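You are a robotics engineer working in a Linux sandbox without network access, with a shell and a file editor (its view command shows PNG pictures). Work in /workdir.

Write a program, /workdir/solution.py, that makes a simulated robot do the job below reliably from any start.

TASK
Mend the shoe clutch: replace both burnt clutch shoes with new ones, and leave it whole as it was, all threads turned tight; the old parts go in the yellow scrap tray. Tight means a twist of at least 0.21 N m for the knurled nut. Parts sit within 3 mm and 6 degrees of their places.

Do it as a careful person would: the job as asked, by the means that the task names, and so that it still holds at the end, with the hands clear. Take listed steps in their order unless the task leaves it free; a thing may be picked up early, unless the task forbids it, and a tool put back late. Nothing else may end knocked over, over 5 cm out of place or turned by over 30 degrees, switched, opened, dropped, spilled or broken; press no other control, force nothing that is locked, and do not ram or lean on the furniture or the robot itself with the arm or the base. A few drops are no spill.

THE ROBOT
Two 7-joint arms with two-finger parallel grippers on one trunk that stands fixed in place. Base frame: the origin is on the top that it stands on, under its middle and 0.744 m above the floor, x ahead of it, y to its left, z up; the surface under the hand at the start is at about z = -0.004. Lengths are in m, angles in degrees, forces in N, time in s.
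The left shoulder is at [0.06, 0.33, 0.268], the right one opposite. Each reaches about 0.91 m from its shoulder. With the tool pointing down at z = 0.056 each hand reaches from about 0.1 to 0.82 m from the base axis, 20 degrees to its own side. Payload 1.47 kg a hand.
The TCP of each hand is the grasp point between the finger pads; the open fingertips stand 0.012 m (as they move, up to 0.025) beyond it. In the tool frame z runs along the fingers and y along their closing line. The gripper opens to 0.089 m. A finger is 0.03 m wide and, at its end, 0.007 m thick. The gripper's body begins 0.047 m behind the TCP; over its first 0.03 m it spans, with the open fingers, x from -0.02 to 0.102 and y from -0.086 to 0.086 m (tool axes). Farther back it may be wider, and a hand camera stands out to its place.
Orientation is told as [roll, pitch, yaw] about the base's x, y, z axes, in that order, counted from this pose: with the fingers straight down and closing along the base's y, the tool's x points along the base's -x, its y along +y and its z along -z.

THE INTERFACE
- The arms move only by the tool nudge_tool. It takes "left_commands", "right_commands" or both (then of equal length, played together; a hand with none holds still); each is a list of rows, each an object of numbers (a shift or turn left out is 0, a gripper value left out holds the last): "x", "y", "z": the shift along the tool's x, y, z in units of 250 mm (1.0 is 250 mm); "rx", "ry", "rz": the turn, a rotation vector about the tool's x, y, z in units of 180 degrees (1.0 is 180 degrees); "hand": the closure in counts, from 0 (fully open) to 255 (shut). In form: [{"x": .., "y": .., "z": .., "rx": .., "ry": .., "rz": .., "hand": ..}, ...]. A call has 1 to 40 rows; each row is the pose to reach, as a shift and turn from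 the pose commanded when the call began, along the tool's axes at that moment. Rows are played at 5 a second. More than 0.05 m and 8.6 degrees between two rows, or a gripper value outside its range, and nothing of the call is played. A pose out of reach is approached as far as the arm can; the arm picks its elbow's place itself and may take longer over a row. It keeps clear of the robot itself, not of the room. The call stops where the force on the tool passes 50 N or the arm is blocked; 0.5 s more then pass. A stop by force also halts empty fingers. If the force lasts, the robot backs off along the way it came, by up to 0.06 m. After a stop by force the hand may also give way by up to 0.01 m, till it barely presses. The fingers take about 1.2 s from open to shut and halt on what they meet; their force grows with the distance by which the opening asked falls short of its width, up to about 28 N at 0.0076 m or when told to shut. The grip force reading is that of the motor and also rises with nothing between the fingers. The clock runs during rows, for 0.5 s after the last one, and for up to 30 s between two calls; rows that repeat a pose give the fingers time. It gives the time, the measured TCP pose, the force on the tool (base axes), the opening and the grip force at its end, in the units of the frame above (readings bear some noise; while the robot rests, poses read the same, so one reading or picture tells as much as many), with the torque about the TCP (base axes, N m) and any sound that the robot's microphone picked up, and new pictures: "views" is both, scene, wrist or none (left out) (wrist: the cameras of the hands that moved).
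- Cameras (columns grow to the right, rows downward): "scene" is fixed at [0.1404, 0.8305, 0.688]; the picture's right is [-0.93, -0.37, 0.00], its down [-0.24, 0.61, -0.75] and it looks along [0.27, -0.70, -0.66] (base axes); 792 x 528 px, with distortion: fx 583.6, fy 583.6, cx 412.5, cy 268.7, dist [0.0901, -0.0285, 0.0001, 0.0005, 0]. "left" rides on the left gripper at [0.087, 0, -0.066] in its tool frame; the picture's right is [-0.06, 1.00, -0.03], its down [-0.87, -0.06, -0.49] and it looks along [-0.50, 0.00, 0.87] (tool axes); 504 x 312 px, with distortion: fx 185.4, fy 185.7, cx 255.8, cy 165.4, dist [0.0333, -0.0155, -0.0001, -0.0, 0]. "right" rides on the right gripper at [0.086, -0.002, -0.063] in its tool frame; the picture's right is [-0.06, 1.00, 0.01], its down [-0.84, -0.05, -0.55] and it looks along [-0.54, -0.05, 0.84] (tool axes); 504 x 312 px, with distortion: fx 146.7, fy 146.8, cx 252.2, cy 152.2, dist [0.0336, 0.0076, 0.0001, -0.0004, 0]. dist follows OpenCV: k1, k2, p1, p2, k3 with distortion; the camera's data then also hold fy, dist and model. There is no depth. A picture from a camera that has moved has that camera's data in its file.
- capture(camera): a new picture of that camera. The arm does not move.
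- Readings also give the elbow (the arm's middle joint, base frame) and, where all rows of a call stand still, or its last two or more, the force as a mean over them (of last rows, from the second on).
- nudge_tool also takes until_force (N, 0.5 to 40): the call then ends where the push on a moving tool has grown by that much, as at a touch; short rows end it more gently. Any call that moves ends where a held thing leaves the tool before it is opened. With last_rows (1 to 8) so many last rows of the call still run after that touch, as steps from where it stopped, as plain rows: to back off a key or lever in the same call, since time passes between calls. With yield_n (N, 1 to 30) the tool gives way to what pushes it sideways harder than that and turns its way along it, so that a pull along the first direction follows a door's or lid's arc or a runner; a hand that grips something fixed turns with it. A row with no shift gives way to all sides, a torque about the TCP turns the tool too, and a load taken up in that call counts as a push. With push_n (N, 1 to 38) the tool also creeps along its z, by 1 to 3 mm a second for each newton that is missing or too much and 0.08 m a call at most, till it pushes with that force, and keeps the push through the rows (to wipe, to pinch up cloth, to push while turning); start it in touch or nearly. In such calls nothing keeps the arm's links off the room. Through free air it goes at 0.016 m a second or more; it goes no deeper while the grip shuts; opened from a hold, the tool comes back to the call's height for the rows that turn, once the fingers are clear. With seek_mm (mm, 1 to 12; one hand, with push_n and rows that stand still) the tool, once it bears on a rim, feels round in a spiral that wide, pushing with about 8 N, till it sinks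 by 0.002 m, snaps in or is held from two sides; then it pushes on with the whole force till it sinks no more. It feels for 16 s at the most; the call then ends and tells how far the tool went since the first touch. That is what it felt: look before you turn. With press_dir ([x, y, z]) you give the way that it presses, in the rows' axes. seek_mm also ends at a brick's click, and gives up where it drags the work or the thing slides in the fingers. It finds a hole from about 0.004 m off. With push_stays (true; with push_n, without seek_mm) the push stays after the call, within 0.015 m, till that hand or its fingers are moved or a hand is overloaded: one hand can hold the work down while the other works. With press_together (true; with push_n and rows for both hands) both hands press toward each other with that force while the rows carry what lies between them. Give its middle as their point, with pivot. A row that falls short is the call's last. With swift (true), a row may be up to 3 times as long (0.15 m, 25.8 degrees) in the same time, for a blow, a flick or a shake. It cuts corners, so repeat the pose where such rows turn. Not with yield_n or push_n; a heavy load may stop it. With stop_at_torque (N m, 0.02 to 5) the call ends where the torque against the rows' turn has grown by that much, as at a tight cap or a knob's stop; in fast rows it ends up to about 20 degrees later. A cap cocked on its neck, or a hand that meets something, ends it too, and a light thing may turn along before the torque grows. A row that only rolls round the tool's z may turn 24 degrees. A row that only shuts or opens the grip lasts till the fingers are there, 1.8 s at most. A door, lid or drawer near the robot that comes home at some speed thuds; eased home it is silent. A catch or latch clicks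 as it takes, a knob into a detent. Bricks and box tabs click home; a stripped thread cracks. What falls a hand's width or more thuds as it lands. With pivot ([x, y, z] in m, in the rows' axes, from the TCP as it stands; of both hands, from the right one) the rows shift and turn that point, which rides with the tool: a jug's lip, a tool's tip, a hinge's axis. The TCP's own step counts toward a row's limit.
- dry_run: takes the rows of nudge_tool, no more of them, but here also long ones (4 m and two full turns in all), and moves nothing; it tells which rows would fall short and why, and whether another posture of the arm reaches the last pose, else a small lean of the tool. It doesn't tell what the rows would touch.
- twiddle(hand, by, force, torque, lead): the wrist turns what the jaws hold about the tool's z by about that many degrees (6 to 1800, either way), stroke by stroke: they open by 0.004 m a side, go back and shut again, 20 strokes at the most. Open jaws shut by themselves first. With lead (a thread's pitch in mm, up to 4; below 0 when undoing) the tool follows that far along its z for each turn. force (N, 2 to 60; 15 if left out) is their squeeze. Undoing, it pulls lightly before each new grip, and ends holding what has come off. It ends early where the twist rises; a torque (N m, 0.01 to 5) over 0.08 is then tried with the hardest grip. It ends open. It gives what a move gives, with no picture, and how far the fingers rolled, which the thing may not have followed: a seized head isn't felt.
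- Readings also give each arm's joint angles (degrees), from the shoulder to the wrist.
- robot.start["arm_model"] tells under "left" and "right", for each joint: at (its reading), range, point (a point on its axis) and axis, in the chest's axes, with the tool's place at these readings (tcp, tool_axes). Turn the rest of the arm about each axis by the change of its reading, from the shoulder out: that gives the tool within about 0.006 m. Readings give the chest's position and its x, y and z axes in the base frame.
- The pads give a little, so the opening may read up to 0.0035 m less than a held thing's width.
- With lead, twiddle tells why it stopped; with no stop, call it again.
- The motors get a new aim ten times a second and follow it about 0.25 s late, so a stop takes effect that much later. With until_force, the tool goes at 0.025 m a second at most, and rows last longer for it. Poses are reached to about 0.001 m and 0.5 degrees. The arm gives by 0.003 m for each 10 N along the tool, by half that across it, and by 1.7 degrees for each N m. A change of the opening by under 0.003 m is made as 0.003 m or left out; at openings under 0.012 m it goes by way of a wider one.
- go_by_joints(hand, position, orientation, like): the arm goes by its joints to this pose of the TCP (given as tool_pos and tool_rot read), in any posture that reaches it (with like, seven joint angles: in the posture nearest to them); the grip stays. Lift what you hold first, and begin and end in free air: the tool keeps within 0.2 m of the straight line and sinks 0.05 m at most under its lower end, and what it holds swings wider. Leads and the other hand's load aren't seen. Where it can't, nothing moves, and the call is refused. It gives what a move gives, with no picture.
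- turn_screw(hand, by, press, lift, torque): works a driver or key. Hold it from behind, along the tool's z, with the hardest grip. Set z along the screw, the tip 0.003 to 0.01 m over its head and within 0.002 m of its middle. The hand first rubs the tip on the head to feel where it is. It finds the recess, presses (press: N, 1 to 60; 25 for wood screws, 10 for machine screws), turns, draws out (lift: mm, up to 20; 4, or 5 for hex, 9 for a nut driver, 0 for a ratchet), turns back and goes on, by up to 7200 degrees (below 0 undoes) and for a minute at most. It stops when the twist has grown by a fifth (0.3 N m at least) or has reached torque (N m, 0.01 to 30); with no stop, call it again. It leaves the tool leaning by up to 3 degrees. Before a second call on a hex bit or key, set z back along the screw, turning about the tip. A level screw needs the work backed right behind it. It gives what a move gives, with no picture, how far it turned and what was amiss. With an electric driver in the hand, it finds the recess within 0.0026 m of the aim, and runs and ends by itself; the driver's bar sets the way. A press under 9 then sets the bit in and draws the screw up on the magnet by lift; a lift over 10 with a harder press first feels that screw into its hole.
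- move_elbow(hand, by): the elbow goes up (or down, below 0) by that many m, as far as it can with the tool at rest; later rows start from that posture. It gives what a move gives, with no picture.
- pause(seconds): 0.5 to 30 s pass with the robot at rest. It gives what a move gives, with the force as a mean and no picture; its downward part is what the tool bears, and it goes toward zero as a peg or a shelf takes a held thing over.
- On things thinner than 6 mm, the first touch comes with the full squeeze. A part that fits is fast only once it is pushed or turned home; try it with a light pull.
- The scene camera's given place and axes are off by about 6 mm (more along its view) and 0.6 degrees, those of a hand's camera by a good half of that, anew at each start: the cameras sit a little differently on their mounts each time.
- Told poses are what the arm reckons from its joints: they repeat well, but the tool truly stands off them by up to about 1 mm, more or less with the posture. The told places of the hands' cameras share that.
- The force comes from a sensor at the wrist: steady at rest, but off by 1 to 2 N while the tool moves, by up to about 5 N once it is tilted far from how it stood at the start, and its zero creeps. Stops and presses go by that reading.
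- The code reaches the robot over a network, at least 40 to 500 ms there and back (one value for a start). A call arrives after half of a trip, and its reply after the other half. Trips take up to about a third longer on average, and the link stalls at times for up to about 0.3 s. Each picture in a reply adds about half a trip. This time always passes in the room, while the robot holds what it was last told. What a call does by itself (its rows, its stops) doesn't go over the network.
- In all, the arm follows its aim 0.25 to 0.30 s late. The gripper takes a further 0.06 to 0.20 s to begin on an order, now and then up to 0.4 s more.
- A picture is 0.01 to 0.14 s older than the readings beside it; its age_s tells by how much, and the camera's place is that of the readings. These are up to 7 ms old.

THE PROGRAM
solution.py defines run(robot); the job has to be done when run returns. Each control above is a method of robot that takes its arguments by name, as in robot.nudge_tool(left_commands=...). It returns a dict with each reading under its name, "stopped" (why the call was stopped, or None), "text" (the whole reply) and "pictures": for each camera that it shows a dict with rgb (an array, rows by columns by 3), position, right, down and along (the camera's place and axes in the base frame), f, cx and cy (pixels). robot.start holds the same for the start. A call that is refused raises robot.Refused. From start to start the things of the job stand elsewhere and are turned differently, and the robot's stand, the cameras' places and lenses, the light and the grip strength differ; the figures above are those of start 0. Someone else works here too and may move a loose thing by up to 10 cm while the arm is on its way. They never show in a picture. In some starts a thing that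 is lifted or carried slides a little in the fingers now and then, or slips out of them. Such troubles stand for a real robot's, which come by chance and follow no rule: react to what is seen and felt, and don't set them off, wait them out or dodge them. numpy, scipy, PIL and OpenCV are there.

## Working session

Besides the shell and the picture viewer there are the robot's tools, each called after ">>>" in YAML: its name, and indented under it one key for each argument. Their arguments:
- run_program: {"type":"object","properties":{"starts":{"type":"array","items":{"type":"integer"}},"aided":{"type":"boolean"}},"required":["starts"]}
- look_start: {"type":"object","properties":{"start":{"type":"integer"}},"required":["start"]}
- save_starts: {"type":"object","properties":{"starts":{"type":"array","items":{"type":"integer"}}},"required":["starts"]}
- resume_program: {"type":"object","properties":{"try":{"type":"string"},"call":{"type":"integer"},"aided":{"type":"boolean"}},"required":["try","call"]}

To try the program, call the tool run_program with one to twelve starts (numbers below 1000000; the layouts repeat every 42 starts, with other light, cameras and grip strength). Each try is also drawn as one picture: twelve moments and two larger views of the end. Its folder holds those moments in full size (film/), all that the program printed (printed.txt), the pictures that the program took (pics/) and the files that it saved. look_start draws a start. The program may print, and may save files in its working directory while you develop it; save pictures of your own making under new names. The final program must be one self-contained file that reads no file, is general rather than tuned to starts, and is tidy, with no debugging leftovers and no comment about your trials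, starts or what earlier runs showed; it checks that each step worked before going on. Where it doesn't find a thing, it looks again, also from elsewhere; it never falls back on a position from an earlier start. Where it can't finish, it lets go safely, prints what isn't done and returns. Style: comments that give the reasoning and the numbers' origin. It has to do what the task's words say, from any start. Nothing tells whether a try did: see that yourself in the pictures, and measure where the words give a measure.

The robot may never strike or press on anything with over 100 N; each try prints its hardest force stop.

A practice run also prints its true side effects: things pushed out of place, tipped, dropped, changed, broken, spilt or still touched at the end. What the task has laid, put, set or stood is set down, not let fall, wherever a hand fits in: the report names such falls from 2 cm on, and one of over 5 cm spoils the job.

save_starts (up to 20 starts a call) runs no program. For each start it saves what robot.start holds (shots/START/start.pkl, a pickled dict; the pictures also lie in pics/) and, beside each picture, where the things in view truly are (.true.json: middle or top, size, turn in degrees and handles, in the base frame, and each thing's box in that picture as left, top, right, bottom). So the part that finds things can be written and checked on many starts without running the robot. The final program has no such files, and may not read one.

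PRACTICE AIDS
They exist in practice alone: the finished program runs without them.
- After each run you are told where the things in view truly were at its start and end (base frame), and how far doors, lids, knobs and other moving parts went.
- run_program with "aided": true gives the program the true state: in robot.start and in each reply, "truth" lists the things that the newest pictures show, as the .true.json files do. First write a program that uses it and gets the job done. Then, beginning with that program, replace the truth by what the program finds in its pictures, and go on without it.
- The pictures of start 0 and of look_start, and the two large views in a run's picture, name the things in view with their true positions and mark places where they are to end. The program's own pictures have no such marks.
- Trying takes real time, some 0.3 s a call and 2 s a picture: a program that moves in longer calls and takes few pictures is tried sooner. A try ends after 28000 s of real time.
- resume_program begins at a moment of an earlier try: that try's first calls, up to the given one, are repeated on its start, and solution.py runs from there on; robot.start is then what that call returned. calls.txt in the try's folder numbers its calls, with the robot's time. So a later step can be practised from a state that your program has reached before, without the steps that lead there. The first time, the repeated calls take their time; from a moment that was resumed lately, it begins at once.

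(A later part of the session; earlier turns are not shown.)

```bash
cd /workdir && cat dev/src/20_vision.py
```

```text
# ------------------------------------------------------------------------------- vision

def told_camera(picture):
    """The camera's pose as its picture tells it: x to the right, y down, z along the view."""
    pose = frame(*np.asarray(picture["position"]) * 1000)
    axes = np.array([picture["right"], picture["down"], picture["along"]]).T
    pose[:3, :3] = Rotation.from_matrix(axes).as_matrix()
    return pose


def sample(image, pixels, how=cv2.INTER_LINEAR):
    """The image's values at a two-dimensional array of pixel places; 0 outside."""
    return cv2.remap(image, pixels.astype(np.float32), None, how)


def edge_field(image, floor):
    """Each pixel's edge as (cos, sin) of twice its normal's angle, 0 where the image is flat.

    Twice the angle makes light-to-dark and dark-to-light alike, and all steps well over the
    floor count alike, so a match depends on neither the light nor the background.
    """
    dx, dy = cv2.Scharr(image, -1, 1, 0) / 32, cv2.Scharr(image, -1, 0, 1) / 32
    xx, yy, xy = (dx * dx).sum(2), (dy * dy).sum(2), (dx * dy).sum(2)
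    return np.dstack([xx - yy, 2 * xy]) / (xx + yy + np.float32(floor ** 2))[..., None]


def doubled(normals):
    x, y = normals[..., 0], normals[..., 1]
    return np.stack([x * x - y * y, 2 * x * y], -1)


class Shot:
    """A picture with its camera, and the parts of the robot that stood in its view."""

    def __init__(self, picture, robot_parts, arm=None):
        self.data, self.told, self.robot_parts = picture, told_camera(picture), robot_parts
        self.arm, self.hand = arm, arm and arm.hand()
        self.image = cv2.GaussianBlur(np.asarray(picture["rgb"], np.float32), (0, 0), 0.6)
        # Most of a picture is flat, so its lower slopes tell its grain.
        slopes = norm(cv2.Scharr(self.image, -1, 1, 0) / 32, axis=2)
        self.grain = max(0.8, float(np.percentile(slopes[self.image.max(2) < 250], 40)))

    @property
    def camera(self):
        return self.told @ self.arm.camera_error if self.arm else self.told

    def field(self):
        return edge_field(self.image, 2.5 * self.grain)

    def project(self, points):
        """Pixel places of points; those far out of view land far outside the picture."""
        x, y, z = np.moveaxis(apply(inv(self.camera), points), -1, 0)
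        z = np.maximum(z, np.hypot(x, y) / 2.4 + 1e-6)  # the lens model holds no farther out
        x, y = x / z, y / z
        k1, k2, p1, p2, k3 = self.data.get("dist", np.zeros(5))
        r = x * x + y * y
        limit = np.minimum(r, 1.6 * (self.image.shape[1] / 2 / self.data["f"]) ** 2)
        gain = 1 + limit * (k1 + limit * (k2 + limit * k3))
        u = x * gain + 2 * p1 * x * y + p2 * (r + 2 * x * x)
        v = y * gain + 2 * p2 * x * y + p1 * (r + 2 * y * y)
        fx, fy = self.data["f"], self.data.get("fy", self.data["f"])
        return np.stack([fx * u + self.data["cx"], fy * v + self.data["cy"]], -1)

    def sees(self, points, things, but=None):
        """Which points are in the picture and hidden by neither the things nor the robot."""
        pixels = self.project(points)
        seen = ((pixels > 3) & (pixels < np.array(self.image.shape[1::-1]) - 4)).all(1)
        for thing in [*things, *(part for part in self.robot_parts if part.shape is not but)]:
            if seen.any():
                seen[seen] = ~thing.shape.hides(thing.pose, points[seen], self.camera[:3, 3])
        return seen

    def edges(self, shape, pose, others):
        """The edges of a shape that show, and their share of those that face the camera."""
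        eye = (inv(pose) @ self.camera)[:3, 3]
        edges = np.vstack([shape.edges] + [rod.flanks(eye) for rod in shape.rods])
        end_on = np.abs((unit(eye - edges[:, :3]) * edges[:, 3:]).sum(1)) > 0.93
        edges = edges[~end_on & ~shape.hides(np.eye(4), edges[:, :3], eye)]
        seen = self.sees(apply(pose, edges[:, :3]), others, but=shape)
        return edges[seen], seen.sum() / max(len(seen), 1)

    def trace(self, edges, pose):
        """Pixel places and normals of edges, at one pose or at a stack of poses."""
        pixels = self.project(apply(pose, edges[:, :3]))
        along = unit(self.project(apply(pose, edges[:, :3] + 0.1 * edges[:, 3:])) - pixels)
        return pixels, np.stack([along[..., 1], -along[..., 0]], -1)

    def agreement(self, edges, poses, blur=0.0):
        """How well edges lie on the picture's at each pose: near 0 by chance, at most 1."""
        if len(edges) < 8:
            return np.zeros(len(poses))
        field = cv2.GaussianBlur(self.field, (0, 0), blur) if blur else self.field
        pixels, normals = self.trace(edges, np.asarray(poses))
        return (sample(field, pixels) * doubled(normals)).sum(2).mean(1)

    def match(self, edges, pose, width):
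        """For each edge point the picture's edge nearby: its place, its normal and a weight."""
        pixels, normals = self.trace(edges, pose)
        offsets = np.arange(-width - 1, width + 1.01, 0.25)
        across = pixels[:, None] + offsets[:, None] * normals[:, None]
        along = (normals[:, ::-1] * [-1, 1])[:, None]
        profile = sum(sample(self.image, across + a * along, cv2.INTER_CUBIC)
                      for a in (-0.8, 0, 0.8)) / 3
        slope, offsets = norm(profile[:, 4:] - profile[:, :-4], axis=2), offsets[3:-3]
        before, here, after = slope[:, :-2], slope[:, 1:-1], slope[:, 2:]
        peaks = np.where((here >= before) & (here > after), here, 0)
        best = (np.sqrt(peaks) * np.exp(-0.5 * (offsets / width) ** 2)).argmax(1)
        at = np.arange(len(best)), best
        bend = np.minimum(before[at] - 2 * here[at] + after[at], -1e-6)
        offset = offsets[best] + np.clip(0.125 * (before[at] - after[at]) / bend, -0.2, 0.2)
        weight = np.sqrt(np.clip((peaks[at] / self.grain - 1.8) / 8, 0, 1))
        return pixels + offset[:, None] * normals, normals, weight

    def colour(self, points, things=()):
        """The middle colour of those points that show, as logarithms, or None."""
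        points = points[self.sees(points, things)]
        if len(points) < 3:
            return None
        return np.log(np.median(sample(self.image, self.project(points)[None])[0], axis=0) + 4)


# A shape as one picture shows it: place gives its pose from some unknowns; others may hide it.
View = namedtuple("View", "shot shape place others")


def scan(views, *values):
    """Of all combinations of values for the unknowns, the one that suits the pictures best."""
    trials = np.array(list(itertools.product(*values)), float)
    score = np.zeros(len(trials))
    for shot, shape, place, others in views:
        edges, share = shot.edges(shape, place(np.zeros(len(values))), others)
        score += share * shot.agreement(edges, [place(trial) for trial in trials], blur=1.2)
    return trials[score.argmax()] * score.any()


def sweep(shots, shape, pose, others, shifts, lifts, yaws):
    """The pose on a grid round a rough guess that suits the pictures best."""
    views = [View(shot, shape, lambda values: pose @ frame(*values), others) for shot in shots]
    return pose @ frame(*scan(views, shifts, shifts, lifts, yaws))


def fit(views, spread, widths=(4, 2.5, 1.5), first=0):
    """Find the unknowns that lay the shapes' edges on the pictures' edges.

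    spread tells how far each unknown may lie from 0. The search for edges begins at the first
    guess and narrows through the widths (pixels), and stray edges count less and less.
    """
    spread = np.asarray(spread, float)
    unknowns = first + np.zeros(len(spread))
    for width in widths:
        matches = []
        for shot, shape, place, others in views:
            edges, _ = shot.edges(shape, place(unknowns), others)
            if len(edges):
                matches.append((shot, place, edges[:, :3],
                                *shot.match(edges, place(unknowns), width)))
        if not matches:
            break

        def misses(values):
            return np.concatenate([
                weight * ((shot.project(apply(place(values), points)) - found) * normals).sum(1)
                for shot, place, points, found, normals, weight in matches])

        miss = misses(unknowns)
        slopes = np.stack([(misses(unknowns + 0.01 * one) - miss) / 0.01
                           for one in np.eye(len(spread))], 1)
        step = np.zeros(len(spread))
        for scale in width * np.array([1, 0.6, 0.4, 0.3, 0.25, 0.25]):
            trust = 1 / (1 + ((miss + slopes @ step) / scale) ** 2)
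            step = np.linalg.solve(slopes.T @ (slopes * trust[:, None]) + np.diag(spread ** -2),
                                   -slopes.T @ (trust * miss) - unknowns / spread ** 2)
        unknowns = unknowns + step
    return unknowns


# How far a first guess may be off: shifts and turns in the shape's own axes.
LYING = (6, 6, 0.3, 0.02, 0.02, 8)
LEVEL = (6, 6, 6, 0.02, 0.02, 8)
GRIPPED = (1, 0.3, 1.5, 0.5, 3, 3)  # in the tool's axes: the pads allow little across them
BOLTED = (1.5, 1.5, 0.3, 0.02, 0.02, 0.7)
CAMERA_SPREAD = (3.5, 3.5, 4, 0.35, 0.35, 0.35)


def refine(shots, shape, pose, others, spread=LYING, widths=(4, 2.5, 1.5)):
    """The pose near a first guess at which a shape fits the pictures best."""
    def place(six):
        return pose @ change(six)

    return place(fit([View(shot, shape, place, others) for shot in shots], spread, widths))


def evidence(shots, shape, pose, others):
    """How surely the pictures show a shape at a pose; less so where most of it is hidden."""
    score = seen = 0
    for shot in shots:
        edges, share = shot.edges(shape, pose, others)
        score, seen = score + share ** 2 * shot.agreement(edges, [pose])[0], seen + share ** 2
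    return score / max(seen, 0.45 * np.sqrt(len(shots)))


def search(shots, shape, centre, others, reach, cell, count):
    """The likeliest poses of a shape that lies within reach of a point and at its height.

    Each picture is redrawn as a map at the heights of the shape's upper level edges. There
    those edges have their true form wherever the shape lies, so one correlation for each yaw
    tries all places.
    """
    xs, ys = (middle + np.arange(-reach - shape.radius, reach + shape.radius, cell)
              for middle in centre[:2])
    grid = np.stack([*np.meshgrid(xs, ys), np.full((len(ys), len(xs)), centre[2])], -1)
    upper = shape.edges[(shape.edges[:, 2] > 2) & (np.abs(shape.edges[:, 5]) < 0.1)]
    layers = []
    for level in np.unique(upper[:, 2].round()):
        field, views = np.zeros(grid.shape[:2] + (2,), np.float32), np.float32(1)
        coarse = grid[2::5, 2::5] + [0, 0, level]
        for shot in shots:
            pixels = shot.project(grid + [0, 0, level])
            shown = shot.sees(coarse.reshape(-1, 3), others).reshape(coarse.shape[:2])
            inside = cv2.resize(np.float32(shown), grid.shape[1::-1])
            inside *= sample(np.ones(shot.image.shape[:2], np.float32), pixels)
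            scale = norm(np.gradient(pixels, axis=0), axis=2)[inside > 0]  # pixels to a cell
            if scale.size:
                scale = float(np.median(scale))
                image = sample(cv2.GaussianBlur(shot.image, (0, 0), 0.4 * scale), pixels)
                inside = cv2.erode(inside, np.ones((5, 5)))[..., None]
                field += edge_field(image, 3 * shot.grain * scale) * inside
                views = views + inside
        field = cv2.GaussianBlur(field / np.sqrt(views), (0, 0), 0.8)
        layers.append((field, upper[upper[:, 2].round() == level]))
    half = int(shape.radius / cell) + 2
    best, best_yaw = np.full(grid.shape[:2], -np.inf, np.float32), np.zeros(grid.shape[:2])
    for yaw in np.arange(0, shape.period, np.degrees(1.5 * cell / shape.radius)):
        score = 0
        for field, edges in layers:
            cells = np.round(edges[:, :3] @ turn(2, yaw).T / cell).astype(int) + half
            pattern = np.zeros((2 * half + 1, 2 * half + 1, 2), np.float32)
            np.add.at(pattern, (cells[:, 1], cells[:, 0]),
                      doubled(edges[:, 3:] @ turn(2, yaw + 90).T))
            score = score + sum(
                cv2.filter2D(field[..., i], -1, pattern[..., i], borderType=cv2.BORDER_CONSTANT)
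                for i in (0, 1))
        best_yaw[score > best] = yaw
        best = np.maximum(best, score)
    rows, columns = np.nonzero(best >= cv2.dilate(best, np.ones((7, 7))))
    order = np.argsort(-best[rows, columns])[:count]
    return [frame(*grid[r, c], best_yaw[r, c]) for r, c in zip(rows[order], columns[order])]


def rank(shots, shape, guesses, others, **how):
    """The guesses refined, as (evidence, pose), the surest first."""
    poses = [refine(shots, shape, guess, others, **how) for guess in guesses]
    return sorted(((evidence(shots, shape, pose, others), pose) for pose in poses),
                  key=lambda pair: -pair[0])
```

```bash
cd /workdir && cat dev/src/30_arm.py
```

```text
# --------------------------------------------------------------------------------- arms

# The arm's build, read off robot.start["arm_model"]: the joints turn about z, y, z, y, z, y, z
# in turn, and these vectors lead from the shoulder to the elbow, the wrist and the TCP.
UPPER_ARM, FOREARM, HAND = np.array([[52.5, 0, 293], [-77.5, 0, 342.5], [-76, 0, 246.8]])
# Within these angles the elbow stays up and the wrist unflipped, so that a straight move of
# the joints leads from any such posture to any other without folding the arm onto itself.
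EASY_LOW, EASY_HIGH = np.array([[-175, -80, -80, 0, -100, -5, -175],
                                [175, 118, 80, 181, 100, 150, 175]])
COLUMN = 74         # how far the robot's own guard keeps the hand from a shoulder's upright axis
MARGIN = 12         # free room wanted round everything on the way between two places
GIVE = 0.15         # mm that the arm yields to a newton across the tool
SQUEEZE = 10        # asked to shut this far under a thing's width, the jaws press with full force

# Balls (x, y, z, radius) over the right arm's housings; the left arm is its mirror image.
SHOULDER_BALLS = np.array([[0, 75, 0, 58], [0, 70, 95, 58], [0, 0, 100, 58], [0, 0, 200, 66]])
FOREARM_BALLS = np.array([[0, 0, 0, 56], [0, -70, 0, 56], [-77, -65, 0, 56], [-77, 0, 0, 56],
                          [-77, 0, 70, 50], [-77, 0, 140, 50], [-77, -10, 205, 50],
                          [-77, -35, 275, 52]])
WRIST_BALLS = np.array([[0, 0, 0, 48], [0, -50, 0, 46], [-10, 0, -45, 50]])

# The camera mast between the arms: foot, neck, bracket and the pole that leans back.
MAST = Thing("mast", Shape([Solid(-15, 55, 52), Solid(55, 125, 38),
                            Solid(100, 135, 28, (55, 0), at=frame(x=-32)),
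                            Solid(0, 800, 20, at=frame(x=-22, z=120, pitch=-12))]))


@functools.lru_cache(maxsize=None)
def hand_balls(gap):
    """Balls (x, y, z, radius) that cover the hand: the first ten the fingers, then the rest."""
    tip, half = fingertips(gap), gap / 2
    finger = [(x, half + 3.5, tip - 4.5, 4.5) for x in (-11, 0, 11)]
    finger += [(x, half + 7, tip - 20, 8) for x in (-8, 8)]
    knuckle = [(0, half + 9, tip - 40, 15), (0, half + 24, tip - 62, 18),
               (0, half / 2 + 28, -70, 20), (0, 14, -108, 42)]
    mirrored = [(x, side * y, z, r) for x, y, z, r in finger + knuckle for side in (1, -1)]
    camera = [(90, 0, -70, 26), (60, 0, -105, 22), (-42, 0, -95, 24)]
    return np.array(mirrored + camera + [(0, 0, z, 48) for z in (-150, -190, -230, -270)])


class Arm:
    """One arm: its readings, its kinematics and its calls to the robot."""

    def __init__(self, robot, side):
        self.robot, self.side = robot, side
        model = robot.start["arm_model"][side]
        self.shoulder = (np.array(robot.start["chest position"]) + model["point"][0]) * 1000
        self.signs = np.where(np.arange(7) % 2, 1, np.sign(model["axis"][0][2]))
        self.low, self.high = np.clip(np.array(model["range"], float).T, EASY_LOW, EASY_HIGH)
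        x, y, z = self.shoulder
        foot = [Solid(-15, z + 55, COLUMN), Solid(-15, 3, half=(88, 66), at=frame(x=-15))]
        self.column = Thing("column", Shape(foot), frame(x, y))
        self.core = Thing("arm", Shape([Solid(z, z + 330, 80)]), frame(x, y))  # never quite free
        self.camera_error = np.eye(4)    # from the camera's told pose to its true one
        self.held = self.in_hand = None  # the thing in the jaws, and its pose in the tool frame
        self.held_width = 0
        self.asides = []                 # postures in which it can wait for the other arm
        self.read(robot.start)

    def read(self, reply):
        def value(name):
            return np.array(reply[f"{self.side}_{name}"], float)

        self.tool = frame(*value("tool_pos") * 1000, *value("tool_rot")[::-1]) @ DOWN
        self.joints, self.gap = value("joint angles"), round(float(value("finger_gap")) * 1000, 1)
        self.force = value("wrist_force")
        self.twist = -value("torque") @ self.tool[:3, 2]  # what the hand exerts round its axis
        self.stopped = reply.get("stopped")
        if self.held:
            self.held.pose = self.tool @ self.in_hand
            if self.gap < self.held_width - 5 or "left the tool" in str(self.stopped):
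                lost, self.held = self.held, None
                raise Slip(f"the {lost.name} slipped out of the fingers")

    def carry(self, thing, in_hand):
        self.held, self.in_hand, self.held_width = thing, in_hand, self.gap
        thing.pose = self.tool @ in_hand

    # Kinematics

    def postures(self, pose, last_joint):
        """Joint angles for a tool pose, one row for each angle of the last joint; NaN if none.

        With that joint fixed the wrist's place is known. Its distance from the shoulder gives
        the elbow's angle, its direction joints 5 and 6, and what is left the shoulder's three.
        """
        last = last_joint * self.signs[6]
        wrist = pose[:3, :3] @ turn(2, -last - 180)
        reach = (pose[:3, 3] - self.shoulder) @ wrist - HAND  # shoulder to wrist, wrist's axes
        upper, fore = norm(UPPER_ARM), norm(FOREARM)
        found = []
        with np.errstate(invalid="ignore"):
            bend = np.arccos(((reach ** 2).sum(1) - upper ** 2 - fore ** 2) / (2 * upper * fore))
            q4 = np.degrees(bend + np.arcsin(UPPER_ARM[0] / upper) - np.arcsin(FOREARM[0] / fore))
            same = turn(1, -q4) @ UPPER_ARM + FOREARM  # the same reach in the forearm's axes
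            swing = np.arccos(same[:, 2] / np.hypot(reach[:, 0], reach[:, 2]))
            for flip in (1, -1):
                q6 = np.degrees(flip * swing - np.arctan2(reach[:, 0], reach[:, 2]))
                x, y, _ = np.einsum("nij,nj->in", turn(1, q6), reach)
                q5 = np.degrees(np.arctan2(0, same[:, 0]) - np.arctan2(y, x))
                rest = wrist @ turn(1, -q6) @ turn(2, -q5) @ turn(1, -q4)
                over = np.where(rest[:, 2, 0] > 0, -1, 1)  # the way that keeps joint 3 within 90
                shoulder = np.degrees([np.arctan2(over * rest[:, 1, 2], over * rest[:, 0, 2]),
                                       over * np.arccos(rest[:, 2, 2]),
                                       np.arctan2(over * rest[:, 2, 1], -over * rest[:, 2, 0])])
                found.append(np.stack([*shoulder, q4, wrap(q5), wrap(q6), last], 1))
        return np.where(np.abs(found[0][:, 4:5]) < np.abs(found[1][:, 4:5]), *found) * self.signs

    def strain(self, joints):
        """How awkward postures are: elbow swung aside or joints near their ends (inf beyond)."""
        room = np.nan_to_num(np.minimum(joints - self.low, self.high - joints))
        tight = np.clip(np.array([20, 15, 20, 12, 22, 15, 20]) - room, 0, None).sum(-1)
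        stretched = np.clip(50 - joints[..., 3], 0, None)  # the elbow is straight at 23 degrees
        cost = 0.5 * np.abs(joints[..., 2]) + 0.3 * np.abs(joints[..., 4]) + 4 * (tight + stretched)
        return np.where((room.min(-1) > 4) & (stretched < 15), cost, np.inf)

    def skeleton(self, joints):
        """The tool's poses, and the balls over the arm from the shoulder to the wrist."""
        q = np.moveaxis(np.asarray(joints) * self.signs, -1, 0)
        shoulder_axes = turn(2, q[0]) @ turn(1, q[1])
        upper_axes = shoulder_axes @ turn(2, q[2])
        fore_axes = upper_axes @ turn(1, q[3])
        wrist_axes = fore_axes @ turn(2, q[4]) @ turn(1, q[5])
        elbow = self.shoulder + upper_axes @ UPPER_ARM
        wrist = elbow + fore_axes @ FOREARM
        tool = np.zeros(wrist.shape[:-1] + (4, 4))
        tool[..., :3, :3], tool[..., 3, 3] = wrist_axes @ turn(2, q[6] + 180), 1
        tool[..., :3, 3] = wrist + wrist_axes @ HAND
        parts = ((self.shoulder, shoulder_axes, SHOULDER_BALLS), (elbow, fore_axes, FOREARM_BALLS),
                 (wrist, wrist_axes, WRIST_BALLS))
        centres = [joint[..., None, :] + balls[:, :3] * [1, self.signs[0], 1] @ axes.swapaxes(-1, -2)
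                   for joint, axes, balls in parts]
        return tool, np.concatenate(centres, -2), np.concatenate([part[2][:, 3] for part in parts])

    def hand(self):
        return Thing("hand", hand_shape(self.gap), self.tool)

    def limbs(self, joints, with_hand=True):
        """The arm in a posture, for the other arm to avoid or for pictures to leave out."""
        tool, centres, radii = self.skeleton(joints)
        hand = hand_balls(OPEN)[:None if with_hand else 0]
        balls = np.c_[np.vstack([centres, apply(tool, hand[:, :3])]), np.r_[radii, hand[:, 3] + 10]]
        return Thing("arm", Balls(balls))

    # Calls

    def play(self, rows, **options):
        """Play rows, each a shift and turn from the present pose and an opening or None."""
        commands = []
        for six, gap in rows:
            scaled = np.asarray(six, float) / [250, 250, 250, 180, 180, 180]
            commands.append(dict(zip(("x", "y", "z", "rx", "ry", "rz"), scaled.tolist())))
            if gap is not None:
                commands[-1]["hand"] = int(np.clip(round(255 * (1 - gap / OPEN)), 0, 255))
        self.read(self.robot.nudge_tool(**{f"{self.side}_commands": commands}, **options))

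    def jaws(self, gap):
        """Open or shut the jaws; the further rows give them time and the force as a mean."""
        self.play([(np.zeros(6), gap)] * 3)

    def grip(self, width):
        """Shut the jaws; tells whether they met that width. The pads give by up to 3.5 mm."""
        self.jaws(width - SQUEEZE)
        return abs(self.gap - width) < 4

    def glide(self, target):
        """Go straight to a pose through free air, easing in and out so as to end at rest."""
        six = difference(self.tool, target)
        count = int(np.clip(np.ceil(max(norm(six[:3]) / 20, norm(six[3:]) / 5)), 1, 38))
        shares = (1 - np.cos(np.linspace(0, np.pi, count + 1)[1:])) / 2
        self.play([(share * six, None) for share in [*shares, 1]])

    def feel(self, target, force, slow=0.0):
        """Go straight toward a pose; tells whether a push of that force ended it early.

        A stop takes 0.25 s, so the last (slow) mm are crept at 7.5 mm/s: a touch there
        overshoots by 2 mm, or 6 N.
        """
        six = difference(self.tool, target)
        length = max(norm(six[:3]), norm(six[3:]), 0.1)
        left = np.r_[np.arange(0, slow, 1.5), np.arange(slow, length, max(5, length / 25))]
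        self.play([(six * (1 - way / length), None) for way in left[left < length][::-1]],
                  until_force=force)
        return bool(self.stopped)

    def swing(self, joints):
        """Go to a posture by the joints; tells whether the robot took the call."""
        tool = self.skeleton(joints)[0]
        angles = Rotation.from_matrix((tool @ DOWN)[:3, :3]).as_euler("xyz", degrees=True)
        try:
            self.read(self.robot.go_by_joints(hand=self.side, position=(tool[:3, 3] / 1000).tolist(),
                                              orientation=angles.tolist(), like=joints.tolist()))
        except self.robot.Refused:
            return False
        if self.stopped:
            raise Trouble(f"the {self.side} arm was stopped on its way: {self.stopped}")
        return True

    def seek(self):
        """Feel round for the hole or pin on whose rim the held thing bears."""
        self.play([(np.zeros(6), None)] * 3, push_n=8, seek_mm=3)

    def roll(self, angle, rise, step=22, **options):
        """Rise a little and roll the hand round its axis; the last rows bring it to rest."""
        angles = np.linspace(0, angle, int(np.ceil(abs(angle) / step)) + 1)
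        self.play([([0, 0, -rise, 0, 0, part], None) for part in [*angles, *[angle] * 3]], **options)

    def give_way(self, free_force):
        """Step aside as far as the arm is bent by a level push; tells the step."""
        step = np.r_[GIVE * (self.force - free_force)[:2], 0]
        if norm(step) > 0.4:
            self.glide(frame(*step) @ self.tool)
        return step


Choice = namedtuple("Choice", "cost index postures")


class Room:
    """The free space for one arm, with its jaws at some opening and maybe a load in them.

    The fingers and the load may touch the things named as near; all else keeps off everything.
    """

    def __init__(self, arm, things, level, gap, load=None, near=()):
        self.arm, self.things, self.level, self.near = arm, things, level, near
        self.balls = hand_balls(round(gap))
        self.touching = np.arange(len(self.balls)) < 10
        if load:
            shape, in_hand = load
            points = apply(in_hand, shape.edges[::len(shape.edges) // 40 + 1, :3])
            self.balls = np.vstack([self.balls, np.c_[points, np.ones(len(points))]])
            self.touching = np.r_[self.touching, np.ones(len(points), bool)]

    def around_hand(self, tools):
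        """Room round the hand at each pose: to the things, and to the robot's own body."""
        centres, radii = apply(tools, self.balls[:, :3]), self.balls[:, 3]
        over = centres[..., 2] - radii - self.level
        room = (over[:, ~self.touching] if self.near else over).min(1)
        for thing in self.things:
            which = ~self.touching if thing in self.near else slice(None)
            room = np.minimum(room, (thing.distance(centres[:, which]) - radii[which]).min(1))
        own = np.minimum(self.arm.column.distance(centres), MAST.distance(centres)) - radii
        return room, own.min(1)

    def around_arm(self, joints):
        """The same for the links behind the hand, in each posture."""
        _, centres, radii = self.arm.skeleton(joints)
        room = (centres[..., 2] - radii).min(1) - self.level - 120  # well over all small things
        for thing in self.things:
            if thing.shape not in SMALL:
                room = np.minimum(room, (thing.distance(centres) - radii).min(1))
        wrist = slice(-len(WRIST_BALLS) - 2, None)
        own = [(MAST.distance(centres) - radii).min(1),
               (self.arm.column.distance(centres[:, wrist]) - radii[wrist] + 12).min(1)]
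        return room, np.min(own, axis=0)

    def choose(self, options, start=None):
        """The best of the options, with the postures at its poses, or None.

        An option is (cost, poses): the hand is to pass through these poses with its last joint
        at one angle. Tight room, awkward postures and the way from the start add to its cost.
        """
        def crowding(room, own):
            cost = 3 * np.clip(20 - room, 0, None) + 4 * np.clip(12 - own, 0, None)
            return np.where((room > 1) & (own > 1), cost, np.inf)

        if not options:
            return None
        stack = np.array([pose for _, poses in options for pose in poses])
        bounds = np.cumsum([0] + [len(poses) for _, poses in options])[:-1]
        costs = np.maximum.reduceat(crowding(*self.around_hand(stack)), bounds)
        costs += [cost for cost, _ in options]
        best, last_joint = Choice(np.inf, None, None), np.arange(-170, 171, 2.0)
        for index in np.argsort(costs, kind="stable"):
            if costs[index] >= best.cost:
                break
            joints = np.stack([self.arm.postures(pose, last_joint) for pose in options[index][1]], 1)
            total = costs[index] + self.arm.strain(joints).max(1)
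            if start is not None:
                total += 0.1 * np.abs(np.nan_to_num(joints[:, 0]) - start).max(1)
            order = [i for i in np.argsort(total)[:24] if total[i] < best.cost]
            if order:
                tight = crowding(*self.around_arm(joints[order].reshape(-1, 7)))
                total = total[order] + tight.reshape(len(order), -1).max(1)
                if total.min() < best.cost:
                    best = Choice(total.min(), index, joints[order[total.argmin()]])
        return best if np.isfinite(best.cost) else None

    def spare(self, joints):
        """Room beyond what a free move needs, to things and to the robot, in each posture."""
        hand, arm = self.around_hand(self.arm.skeleton(joints)[0]), self.around_arm(joints)
        return np.minimum(hand, arm).T - [MARGIN, 8]

    def _passable(self, a, b, allowed):
        joints = np.linspace(a, b, int(np.abs(b - a).max() / 2) + 3)
        path = self.arm.skeleton(joints)[0][:, :3, 3]
        # go_by_joints refuses ways that stray by 200 mm or sink by 50 mm.
        strays = norm(path - np.linspace(path[0], path[-1], len(path)), axis=1).max() > 160
        sinks = min(path[0, 2], path[-1, 2]) - path[:, 2].min() > 35
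        return not strays and not sinks and (self.spare(joints) > allowed).all()

    def route(self, start, goal, seed=0):
        """Postures that lead on to the goal by free straight moves of the joints, or None.

        The stations to choose from lie over both ends and scattered between them. The
        shortest chain is checked leg by leg, and blocked legs are struck out.
        """
        allowed = np.minimum(self.spare(np.array([start, goal])).min(0) - 1, 0)
        if not seed and self._passable(start, goal, allowed):
            return [goal]
        over = [self.arm.postures(raised(self.arm.skeleton(end)[0], height), end[6:])[0]
                for height in (40, 90, 160, 240) for end in (start, goal)]
        stations = np.array([s for s in (start, goal, *over) if np.isfinite(s).all()])
        chance = np.random.default_rng(seed)
        a, b = stations[chance.integers(len(stations), size=(2, 400))]
        scatter = chance.normal(size=(400, 7)) * chance.uniform(0, 25, (400, 1))
        extra = np.vstack([stations[2:], a + chance.random((400, 1)) * (b - a) + scatter])
        upright = self.arm.skeleton(extra)[0][:, 2, 2] < -0.8  # a load hangs, at 37 degrees at most
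        usable = upright & np.isfinite(self.arm.strain(extra)) & (self.spare(extra) > allowed).all(1)
        stations = np.vstack([start, goal, extra[usable][:150]])
        legs = np.abs(stations[:, None] - stations)
        legs = legs.max(2) + 0.3 * legs.mean(2) + 45  # a call costs as long as 45 degrees of way
        legs[:, 2:] += 0.3 * self.arm.strain(stations[2:])
        legs[0, 1] = legs[1, 0] = 0
        free = set()
        for _ in range(400):
            before = dijkstra(legs, indices=0, return_predecessors=True)[1]
            if before[1] < 0:
                break
            chain = [1]
            while chain[0]:
                chain.insert(0, before[chain[0]])
            for i, j in zip(chain, chain[1:]):
                if (i, j) not in free and not self._passable(stations[i], stations[j], allowed):
                    legs[i, j] = legs[j, i] = 0
                    break
                free.add((i, j))
            else:
                return list(stations[chain[1:]])
        return None
```

```bash
cd /workdir && cat dev/src/40_bench.py
```

```text
# -------------------------------------------------------------------------------- bench

# The clutch is bolted square to the bench. The wall runs 535 mm behind it, on the leaflet's
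# side, and the bench's nearest edge 338 mm before it.
WALL = Shape([Solid(-800, 2000, half=(3000, 500), at=frame(y=500 + 500))])
HIGH = 340   # at this height a hand clears the leaflet (265 mm), the tallest thing about
SURE = 0.45  # the evidence from which a thing counts as seen; chance gives up to about 0.3
PLAIN = 0.6  # the same for the best of a whole search in one picture, where chance has more tries


class Bench:
    """What is known of the workplace: finds the things, and takes the arms between them."""

    def __init__(self, robot):
        self.robot = robot
        self.arms = [Arm(robot, side) for side in ("left", "right")]
        self.level = -5.0  # the robot stands on plates on the bench; measured in the survey
        self.things, self.shots, self.spares = [], [], []
        self.base = self.drum = self.nut = self.tray = self.clutter = None

    def add(self, name, shape, pose=np.eye(4)):
        self.things.append(Thing(name, shape, pose))
        return self.things[-1]

    def besides(self, *these):
        return [thing for thing in self.things if thing not in these]

    def at_clutch(self, pose):
        return apart(pose, self.base.pose) < 60

    def stack(self):
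        lying = self.besides(*(arm.held for arm in self.arms))
        return [thing for thing in lying if thing.shape in SMALL and self.at_clutch(thing.pose)]

    # Moving

    def other(self, arm):
        return self.arms[arm is self.arms[0]]

    def room(self, arm, gap=OPEN, load=None, near=(), other_at=None):
        """The free space for an arm, with the other one in a posture or making what room it can."""
        other = self.other(arm)
        if other_at is None:
            limbs = other.core if other.asides else other.limbs(other.joints)
        else:
            limbs = other.limbs(other_at)
        return Room(arm, self.besides(arm.held) + [other.column, limbs], self.level, gap, load, near)

    def list_asides(self, arm):
        """Find the postures, high up and round its outer side, in which an arm can wait."""
        room, arm.asides = self.room(arm), []
        for angle in np.sign(arm.shoulder[1]) * np.arange(-45, 136, 15):
            places = [arm.shoulder + polar(radius, angle) for radius in (320, 420)]
            choices = [room.choose([(0, [frame(x, y, 400, angle + 180) @ DOWN])]) for x, y, _ in places]
            if arm.asides and not any(choices):  # the arm could not swing past here
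                break
            arm.asides += [choice.postures[0] for choice in choices if choice]

    def travel(self, arm, postures):
        """Take an arm to the first of the postures that it needs; tells whether it got there.

        The other arm makes room first. If it cannot get past, this one draws back for it.
        """
        other, needed = self.other(arm), [arm.limbs(joints) for joints in postures]

        def cost(joints):
            balls = other.limbs(joints).shape
            air = min((limbs.distance(balls.centres) - balls.radii).min() for limbs in needed)
            swing = np.abs(joints - other.joints)[:6].max()
            return 0.5 * swing + max(80 - air, 0) + 8 * max(25 - air, 0) if air > 0 else np.inf

        for aside in sorted([other.joints, *other.asides], key=cost)[:14]:
            if np.isinf(cost(aside)) or not self._route(arm, postures[0], aside):
                continue
            if aside is not other.joints and not self._drive(other, aside):
                self._drive(arm, min(arm.asides or [arm.joints], key=lambda joints: abs(joints[0])))
                if not self._drive(other, aside):
                    continue
            return self._drive(arm, postures[0])
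        return False

    def _route(self, arm, posture, other_at, seed=0):
        room = self.room(arm, arm.gap, arm.held and (arm.held.shape, arm.in_hand), other_at=other_at)
        return room.route(arm.joints, posture, seed)

    def _drive(self, arm, posture):
        for seed in range(5):
            legs = self._route(arm, posture, self.other(arm).joints, seed)
            while legs and arm.swing(legs[0]):
                astray = np.abs(arm.joints - legs.pop(0)).max() > 8
                if not legs:
                    return True
                if astray:  # the rest of the way was checked from another posture
                    break
            if legs is None and seed:
                break
        return False

    # Looking

    def shot(self, reply, camera):
        parts = [MAST]
        for arm in self.arms:
            parts += [arm.column, arm.hand(), arm.limbs(arm.joints, arm.side != camera)]
        arm = next((arm for arm in self.arms if arm.side == camera), None)
        return Shot(reply["pictures"][camera], parts, arm)

    def look(self, arm):
        return self.shot(self.robot.capture(camera=arm.side), arm.side)

    def look_at(self, pose, height, arms=None, unlike=None):
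        """A picture from over a place, if an arm gets there; from another side than a given one."""
        options = []
        for yaw, (back, lean) in itertools.product(range(0, 360, 20), ((-50, 15), (20, 0), (110, 0))):
            same = 0 if unlike is None else 180 - abs(wrap(yaw - heading(unlike.hand.pose @ DOWN)))
            tool = frame(*pose[:2, 3], self.level + height, yaw) @ frame(-back, pitch=lean) @ DOWN
            options.append((0.5 * same + 0.4 * max(back, 0), [tool]))
        choices = [(self.room(arm, arm.gap).choose(options, arm.joints), arm)
                   for arm in arms or self.arms]
        for choice, arm in sorted(filter(all, choices), key=lambda pair: pair[0].cost):
            if self.travel(arm, choice.postures):
                return self.look(arm)
        return None

    def track(self, shots, thing, reach=130):
        """Find a lying thing where it was, or within reach of there; tells whether it showed."""
        shape, others = thing.shape, self.besides(thing)
        score, pose = rank(shots, shape, [thing.pose], others)[0]
        if score < PLAIN:
            guesses = search(shots, shape, thing.pose[:3, 3], others, reach, 1.5, 5)
            moved = [pair for pair in rank(shots, shape, guesses, others)
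                     if pair[0] > PLAIN and not self.is_taken(shape, pair[1], thing)]
            score, pose = moved[0] if moved else (score, pose)
        if score > SURE:  # of the turns that look alike, take the one nearest to the last known
            turned = heading(pose) - heading(thing.pose)
            thing.pose = frame(*pose[:2, 3], thing.pose[2, 3],
                               heading(thing.pose) + wrap(turned, shape.period))
        return score > SURE

    def realign(self, shots):
        """Shift the clutch to where these pictures show it.

        An arm truly stands up to 1 mm off its readings, differently in each posture, and its
        camera shares that. So the clutch is measured from where the hand is about to work.
        """
        base, stack = self.base.pose, self.stack()

        def place(thing, six):
            return base @ change(six) @ inv(base) @ thing.pose

        views = [View(shot, thing.shape, functools.partial(place, thing), self.besides(thing))
                 for shot in shots for thing in stack]
        x, y, z, _, _, yaw = fit(views, BOLTED, (2.5, 1.5, 1.5))
        for thing in stack:
            thing.pose = place(thing, [x, y, z, 0, 0, yaw])

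    def is_taken(self, shape, pose, but=None):
        """Whether a shape at a pose would lie in a thing that is known already."""
        points = apply(pose, shape.edges[:, :3])
        return any(np.mean(thing.distance(points) < 3) > 0.15 for thing in self.besides(but))

    def take_stock(self, shot, but=None):
        """Check the loose things under the hand, since someone may have moved one of them."""
        moved = False
        for thing in self.besides(but, shot.arm.held, *self.stack()):
            if thing.shape in SMALL and apart(thing.pose, shot.arm.tool) < 230:
                before = thing.pose
                moved |= self.track([shot], thing) and apart(before, thing.pose) > 6
        return moved

    def find_again(self, thing):
        """Look for a lost thing from above, from several sides and ever more widely."""
        shot = None
        for height, reach in ((200, 150), (200, 150), (300, 300), (380, 450)):
            shot = self.look_at(thing.pose, height, unlike=shot) or shot
            if shot and self.track([shot], thing, reach):
                self.take_stock(shot, thing)
                return
        raise Trouble(f"the {thing.name} is not to be seen")

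    # The first survey

    def survey(self):
        """Find everything, from so high up that nothing on the bench is in the way."""
        self.shots = [self.shot(self.robot.start, arm.side) for arm in self.arms]
        for arm in self.arms:
            arm.glide(raised(arm.tool, max(HIGH - arm.tool[2, 3], 15)))
            self.shots.append(self.look(arm))
            self.calibrate_on_fingers(arm)
        self.find_clutch()
        self.find_leaflet()
        for arm in self.arms:
            self.list_asides(arm)
        fixed = self.things
        for radius, phase in ((200, 0), (280, 36), (120, 18)):
            ring = [frame(*polar(radius, angle + phase)) for angle in range(0, 360, 72)]
            shots = [self.look_at(step @ self.base.pose, HIGH) for step in ring]
            self.shots += [shot for shot in shots if shot]
            self.things = list(fixed)
            for arm in self.arms:
                self.calibrate_on_fingers(arm)
            self.measure_clutch()
            missing = self.find_tray_and_spares()
            if not missing:
                break
        else:
            raise Trouble(f"not to be seen: {', '.join(missing)}")
        self.clutter = self.add("clutter", self.find_clutter())

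    @staticmethod
    def _seen_with_error(shot, pose, error):
        """Where a pose would seem to be in a picture if its camera had another error."""
        return shot.camera @ inv(shot.told @ change(error)) @ pose

    def _finger_views(self, arm, part):
        return [View(shot, shot.hand.shape, lambda values, shot=shot: self._seen_with_error(
            shot, shot.hand.pose, values[part]), []) for shot in self.shots if shot.arm is arm]

    def calibrate_on_fingers(self, arm):
        """A hand's camera sits some 3.5 mm and 0.35 degrees off; the fingers in view tell how."""
        views, shifts = self._finger_views(arm, slice(6)), both_ways(12, 2)
        first = scan(views[-5:], shifts, shifts, shifts[::2], [0], [0], [0])
        arm.camera_error = change(fit(views, CAMERA_SPREAD, first=first))

    def find_clutch(self):
        """Find the drum. The fixed camera is aimed at the work, but is too rough for more."""
        scenes = [self.shot(self.robot.start, "scene"),
                  self.shot(self.robot.capture(camera="scene"), "scene")]
        middle = np.array([0, 0, self.level + DRUM_SEAT])
        for roll in (90, 90, 90, 0):
            shots = scenes + self.shots
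            guesses = [guess for shot in shots for guess in search([shot], DRUM, middle, [], 1200, 4, 2)]
            found = [[rank([shot], DRUM, [guess], [], spread=LEVEL, widths=(7, 4, 2))[0]
                      for shot in shots] for guess in guesses]
            best = max(found, key=lambda fits: sum(max(score - 0.3, 0) for score, _ in fits))
            best.sort(key=lambda pair: -pair[0])
            if best[1][0] > SURE:  # in two pictures, so it is no picture of a drum
                x, y, _ = best[0][1][:3, 3]
                pose = frame(x, y, self.level, heading(best[0][1]))
                self.base = self.add("base", BASE, pose)
                self.drum = self.add("drum", DRUM, raised(pose, DRUM_SEAT))
                self.nut = self.add("nut", NUT, raised(pose, NUT_SEAT))
                return
            for arm in self.arms:  # turn the hands where they are, to look to other sides
                toward = -np.sign(self.robot.start[f"{arm.side}_joint angles"][6]) * arm.signs[6]
                arm.glide(arm.tool @ frame(yaw=toward * roll))
                self.shots.append(self.look(arm))
        raise Trouble("the clutch is not to be seen")

    def measure_clutch(self):
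        """Fit the drum's place and both cameras' errors together, to all pictures so far."""
        drum = sweep(self.shots, DRUM, self.drum.pose, self.besides(self.drum),
                     both_ways(20, 4), both_ways(12, 4), both_ways(5, 5))
        views, first = [], [np.zeros(6)]
        for arm, part in zip(self.arms, (slice(6, 12), slice(12, 18))):
            first.append(difference(np.eye(4), arm.camera_error))
            views += self._finger_views(arm, part)
            views += [View(shot, DRUM, lambda values, shot=shot, part=part: self._seen_with_error(
                shot, drum @ change(values[:6]), values[part]), self.besides(self.drum))
                for shot in self.shots if shot.arm is arm]
        values = fit(views, LEVEL + 2 * CAMERA_SPREAD, (5, 4, 2.5, 1.5), np.concatenate(first))
        drum = drum @ change(values[:6])
        self.arms[0].camera_error, self.arms[1].camera_error = change(values[6:12]), change(values[12:])
        self.level = drum[2, 3] - DRUM_SEAT
        self.drum.pose = frame(*drum[:3, 3], heading(drum))
        self.nut.pose = raised(self.drum.pose, NUT_SEAT - DRUM_SEAT)

        def base(yaw):
            return frame(*drum[:2, 3], self.level, yaw[0])

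        score = sum(shot.agreement(BASE.edges[BASE.edges[:, 2] > 5], [base([yaw]) for yaw in range(90)])
                    for shot in self.shots)
        self.base.pose = base([score.argmax()])

    def find_tray_and_spares(self):
        """Find the tray and the two new shoes; tells what is missing."""
        middle, missing = self.base.pose[:3, 3], []
        guesses = search(self.shots, TRAY, middle, self.things, 500, 3, 4)
        trays = [pose for score, pose in rank(self.shots, TRAY, guesses, self.things)
                 if score > SURE and self.is_yellow(pose)]
        if trays:
            self.tray = self.add("tray", TRAY, trays[0])
        else:
            missing.append("the yellow tray")
        self.spares = []
        guesses = search(self.shots, NEW_SHOE, middle, self.things, 500, 2.2, 12)
        for score, pose in rank(self.shots, NEW_SHOE, guesses, self.things, widths=(2.5, 1.5)):
            if score > SURE and len(self.spares) < 2 and not self.is_taken(NEW_SHOE, pose):
                self.spares.append(self.add("new shoe", NEW_SHOE, pose))
        return missing + ["a new shoe"] * (2 - len(self.spares))

    def find_leaflet(self):
        """Find the leaflet, which faces the clutch from some side, and with it the wall."""
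        face = LEAFLET.edges[:len(LEAFLET.edges) // 2:2]
        guesses = np.array([self.base.pose @ frame(yaw=yaw) @ frame(x, y)
                            for yaw in range(0, 360, 4) for x in range(-240, 241, 20)
                            for y in range(160, 361, 16)])
        shot = None
        for _ in range(3):
            shot = self.look_at(self.base.pose, HIGH, unlike=shot)
            self.shots += [shot] if shot else []
            self.measure_clutch()
            score = sum(shot.agreement(face, guesses, blur=2.5) for shot in self.shots)
            best = [sweep(self.shots, LEAFLET, guess, self.things, both_ways(20, 4), [0], both_ways(4, 1))
                    for guess in guesses[np.argsort(-score)[:4]]]
            score, pose = rank(self.shots, LEAFLET, best, self.things)[0]
            if score > SURE:
                behind = heading(pose) - wrap(heading(pose) - heading(self.base.pose), 90)
                self.add("leaflet", LEAFLET, pose)
                self.add("wall", WALL, frame(*self.base.pose[:3, 3], behind))
                return
        raise Trouble("the leaflet is not to be seen, so there is no telling where there is room")

    def is_yellow(self, pose):
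        floor = apply(pose, np.vstack([rectangle(x, x, TRAY_FLOOR) for x in (10, 20, 30)]))
        colours = [shot.colour(floor, self.things) for shot in self.shots]
        return any(c is not None and min(c[:2]) - c[2] > 0.5 for c in colours)

    def find_clutter(self):
        """Balls over the painted parts of the neighbouring job, whatever their form.

        A point of space is taken as filled if it looks far more colourful than the bench in
        nearly every picture.
        """
        steps = np.arange(-600, 601, 20)
        points = np.array(list(itertools.product(steps, steps, range(10, 170, 20))), float)
        points = points + self.base.pose[:3, 3]
        points = points[np.min([thing.distance(points) for thing in self.things], axis=0) > 45]
        bare = apply(self.base.pose, arc(180, 0, step=10)[:, :3])
        votes, views = np.zeros(len(points)), np.zeros(len(points))
        for shot in self.shots:
            wood = shot.colour(bare, self.things)
            if wood is not None:
                tint = np.log(shot.image + 4) - wood
                gaudy = cv2.dilate(np.float32(np.ptp(tint, axis=2) > 0.5), np.ones((5, 5)))
                eye = shot.camera[:3, 3]
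                behind = eye + (points - eye) * (eye[2] - self.level) / (eye[2] - points[:, 2:])
                seen = shot.sees(behind, self.things)  # no known thing lies on the same ray
                columns, rows = shot.project(points[seen]).round().astype(int).T
                votes[seen] += gaudy[rows, columns]
                views += seen
        points = points[(votes >= 3) & (votes >= 0.8 * views)]
        return Balls(np.c_[points, np.full(len(points), 17)])
```

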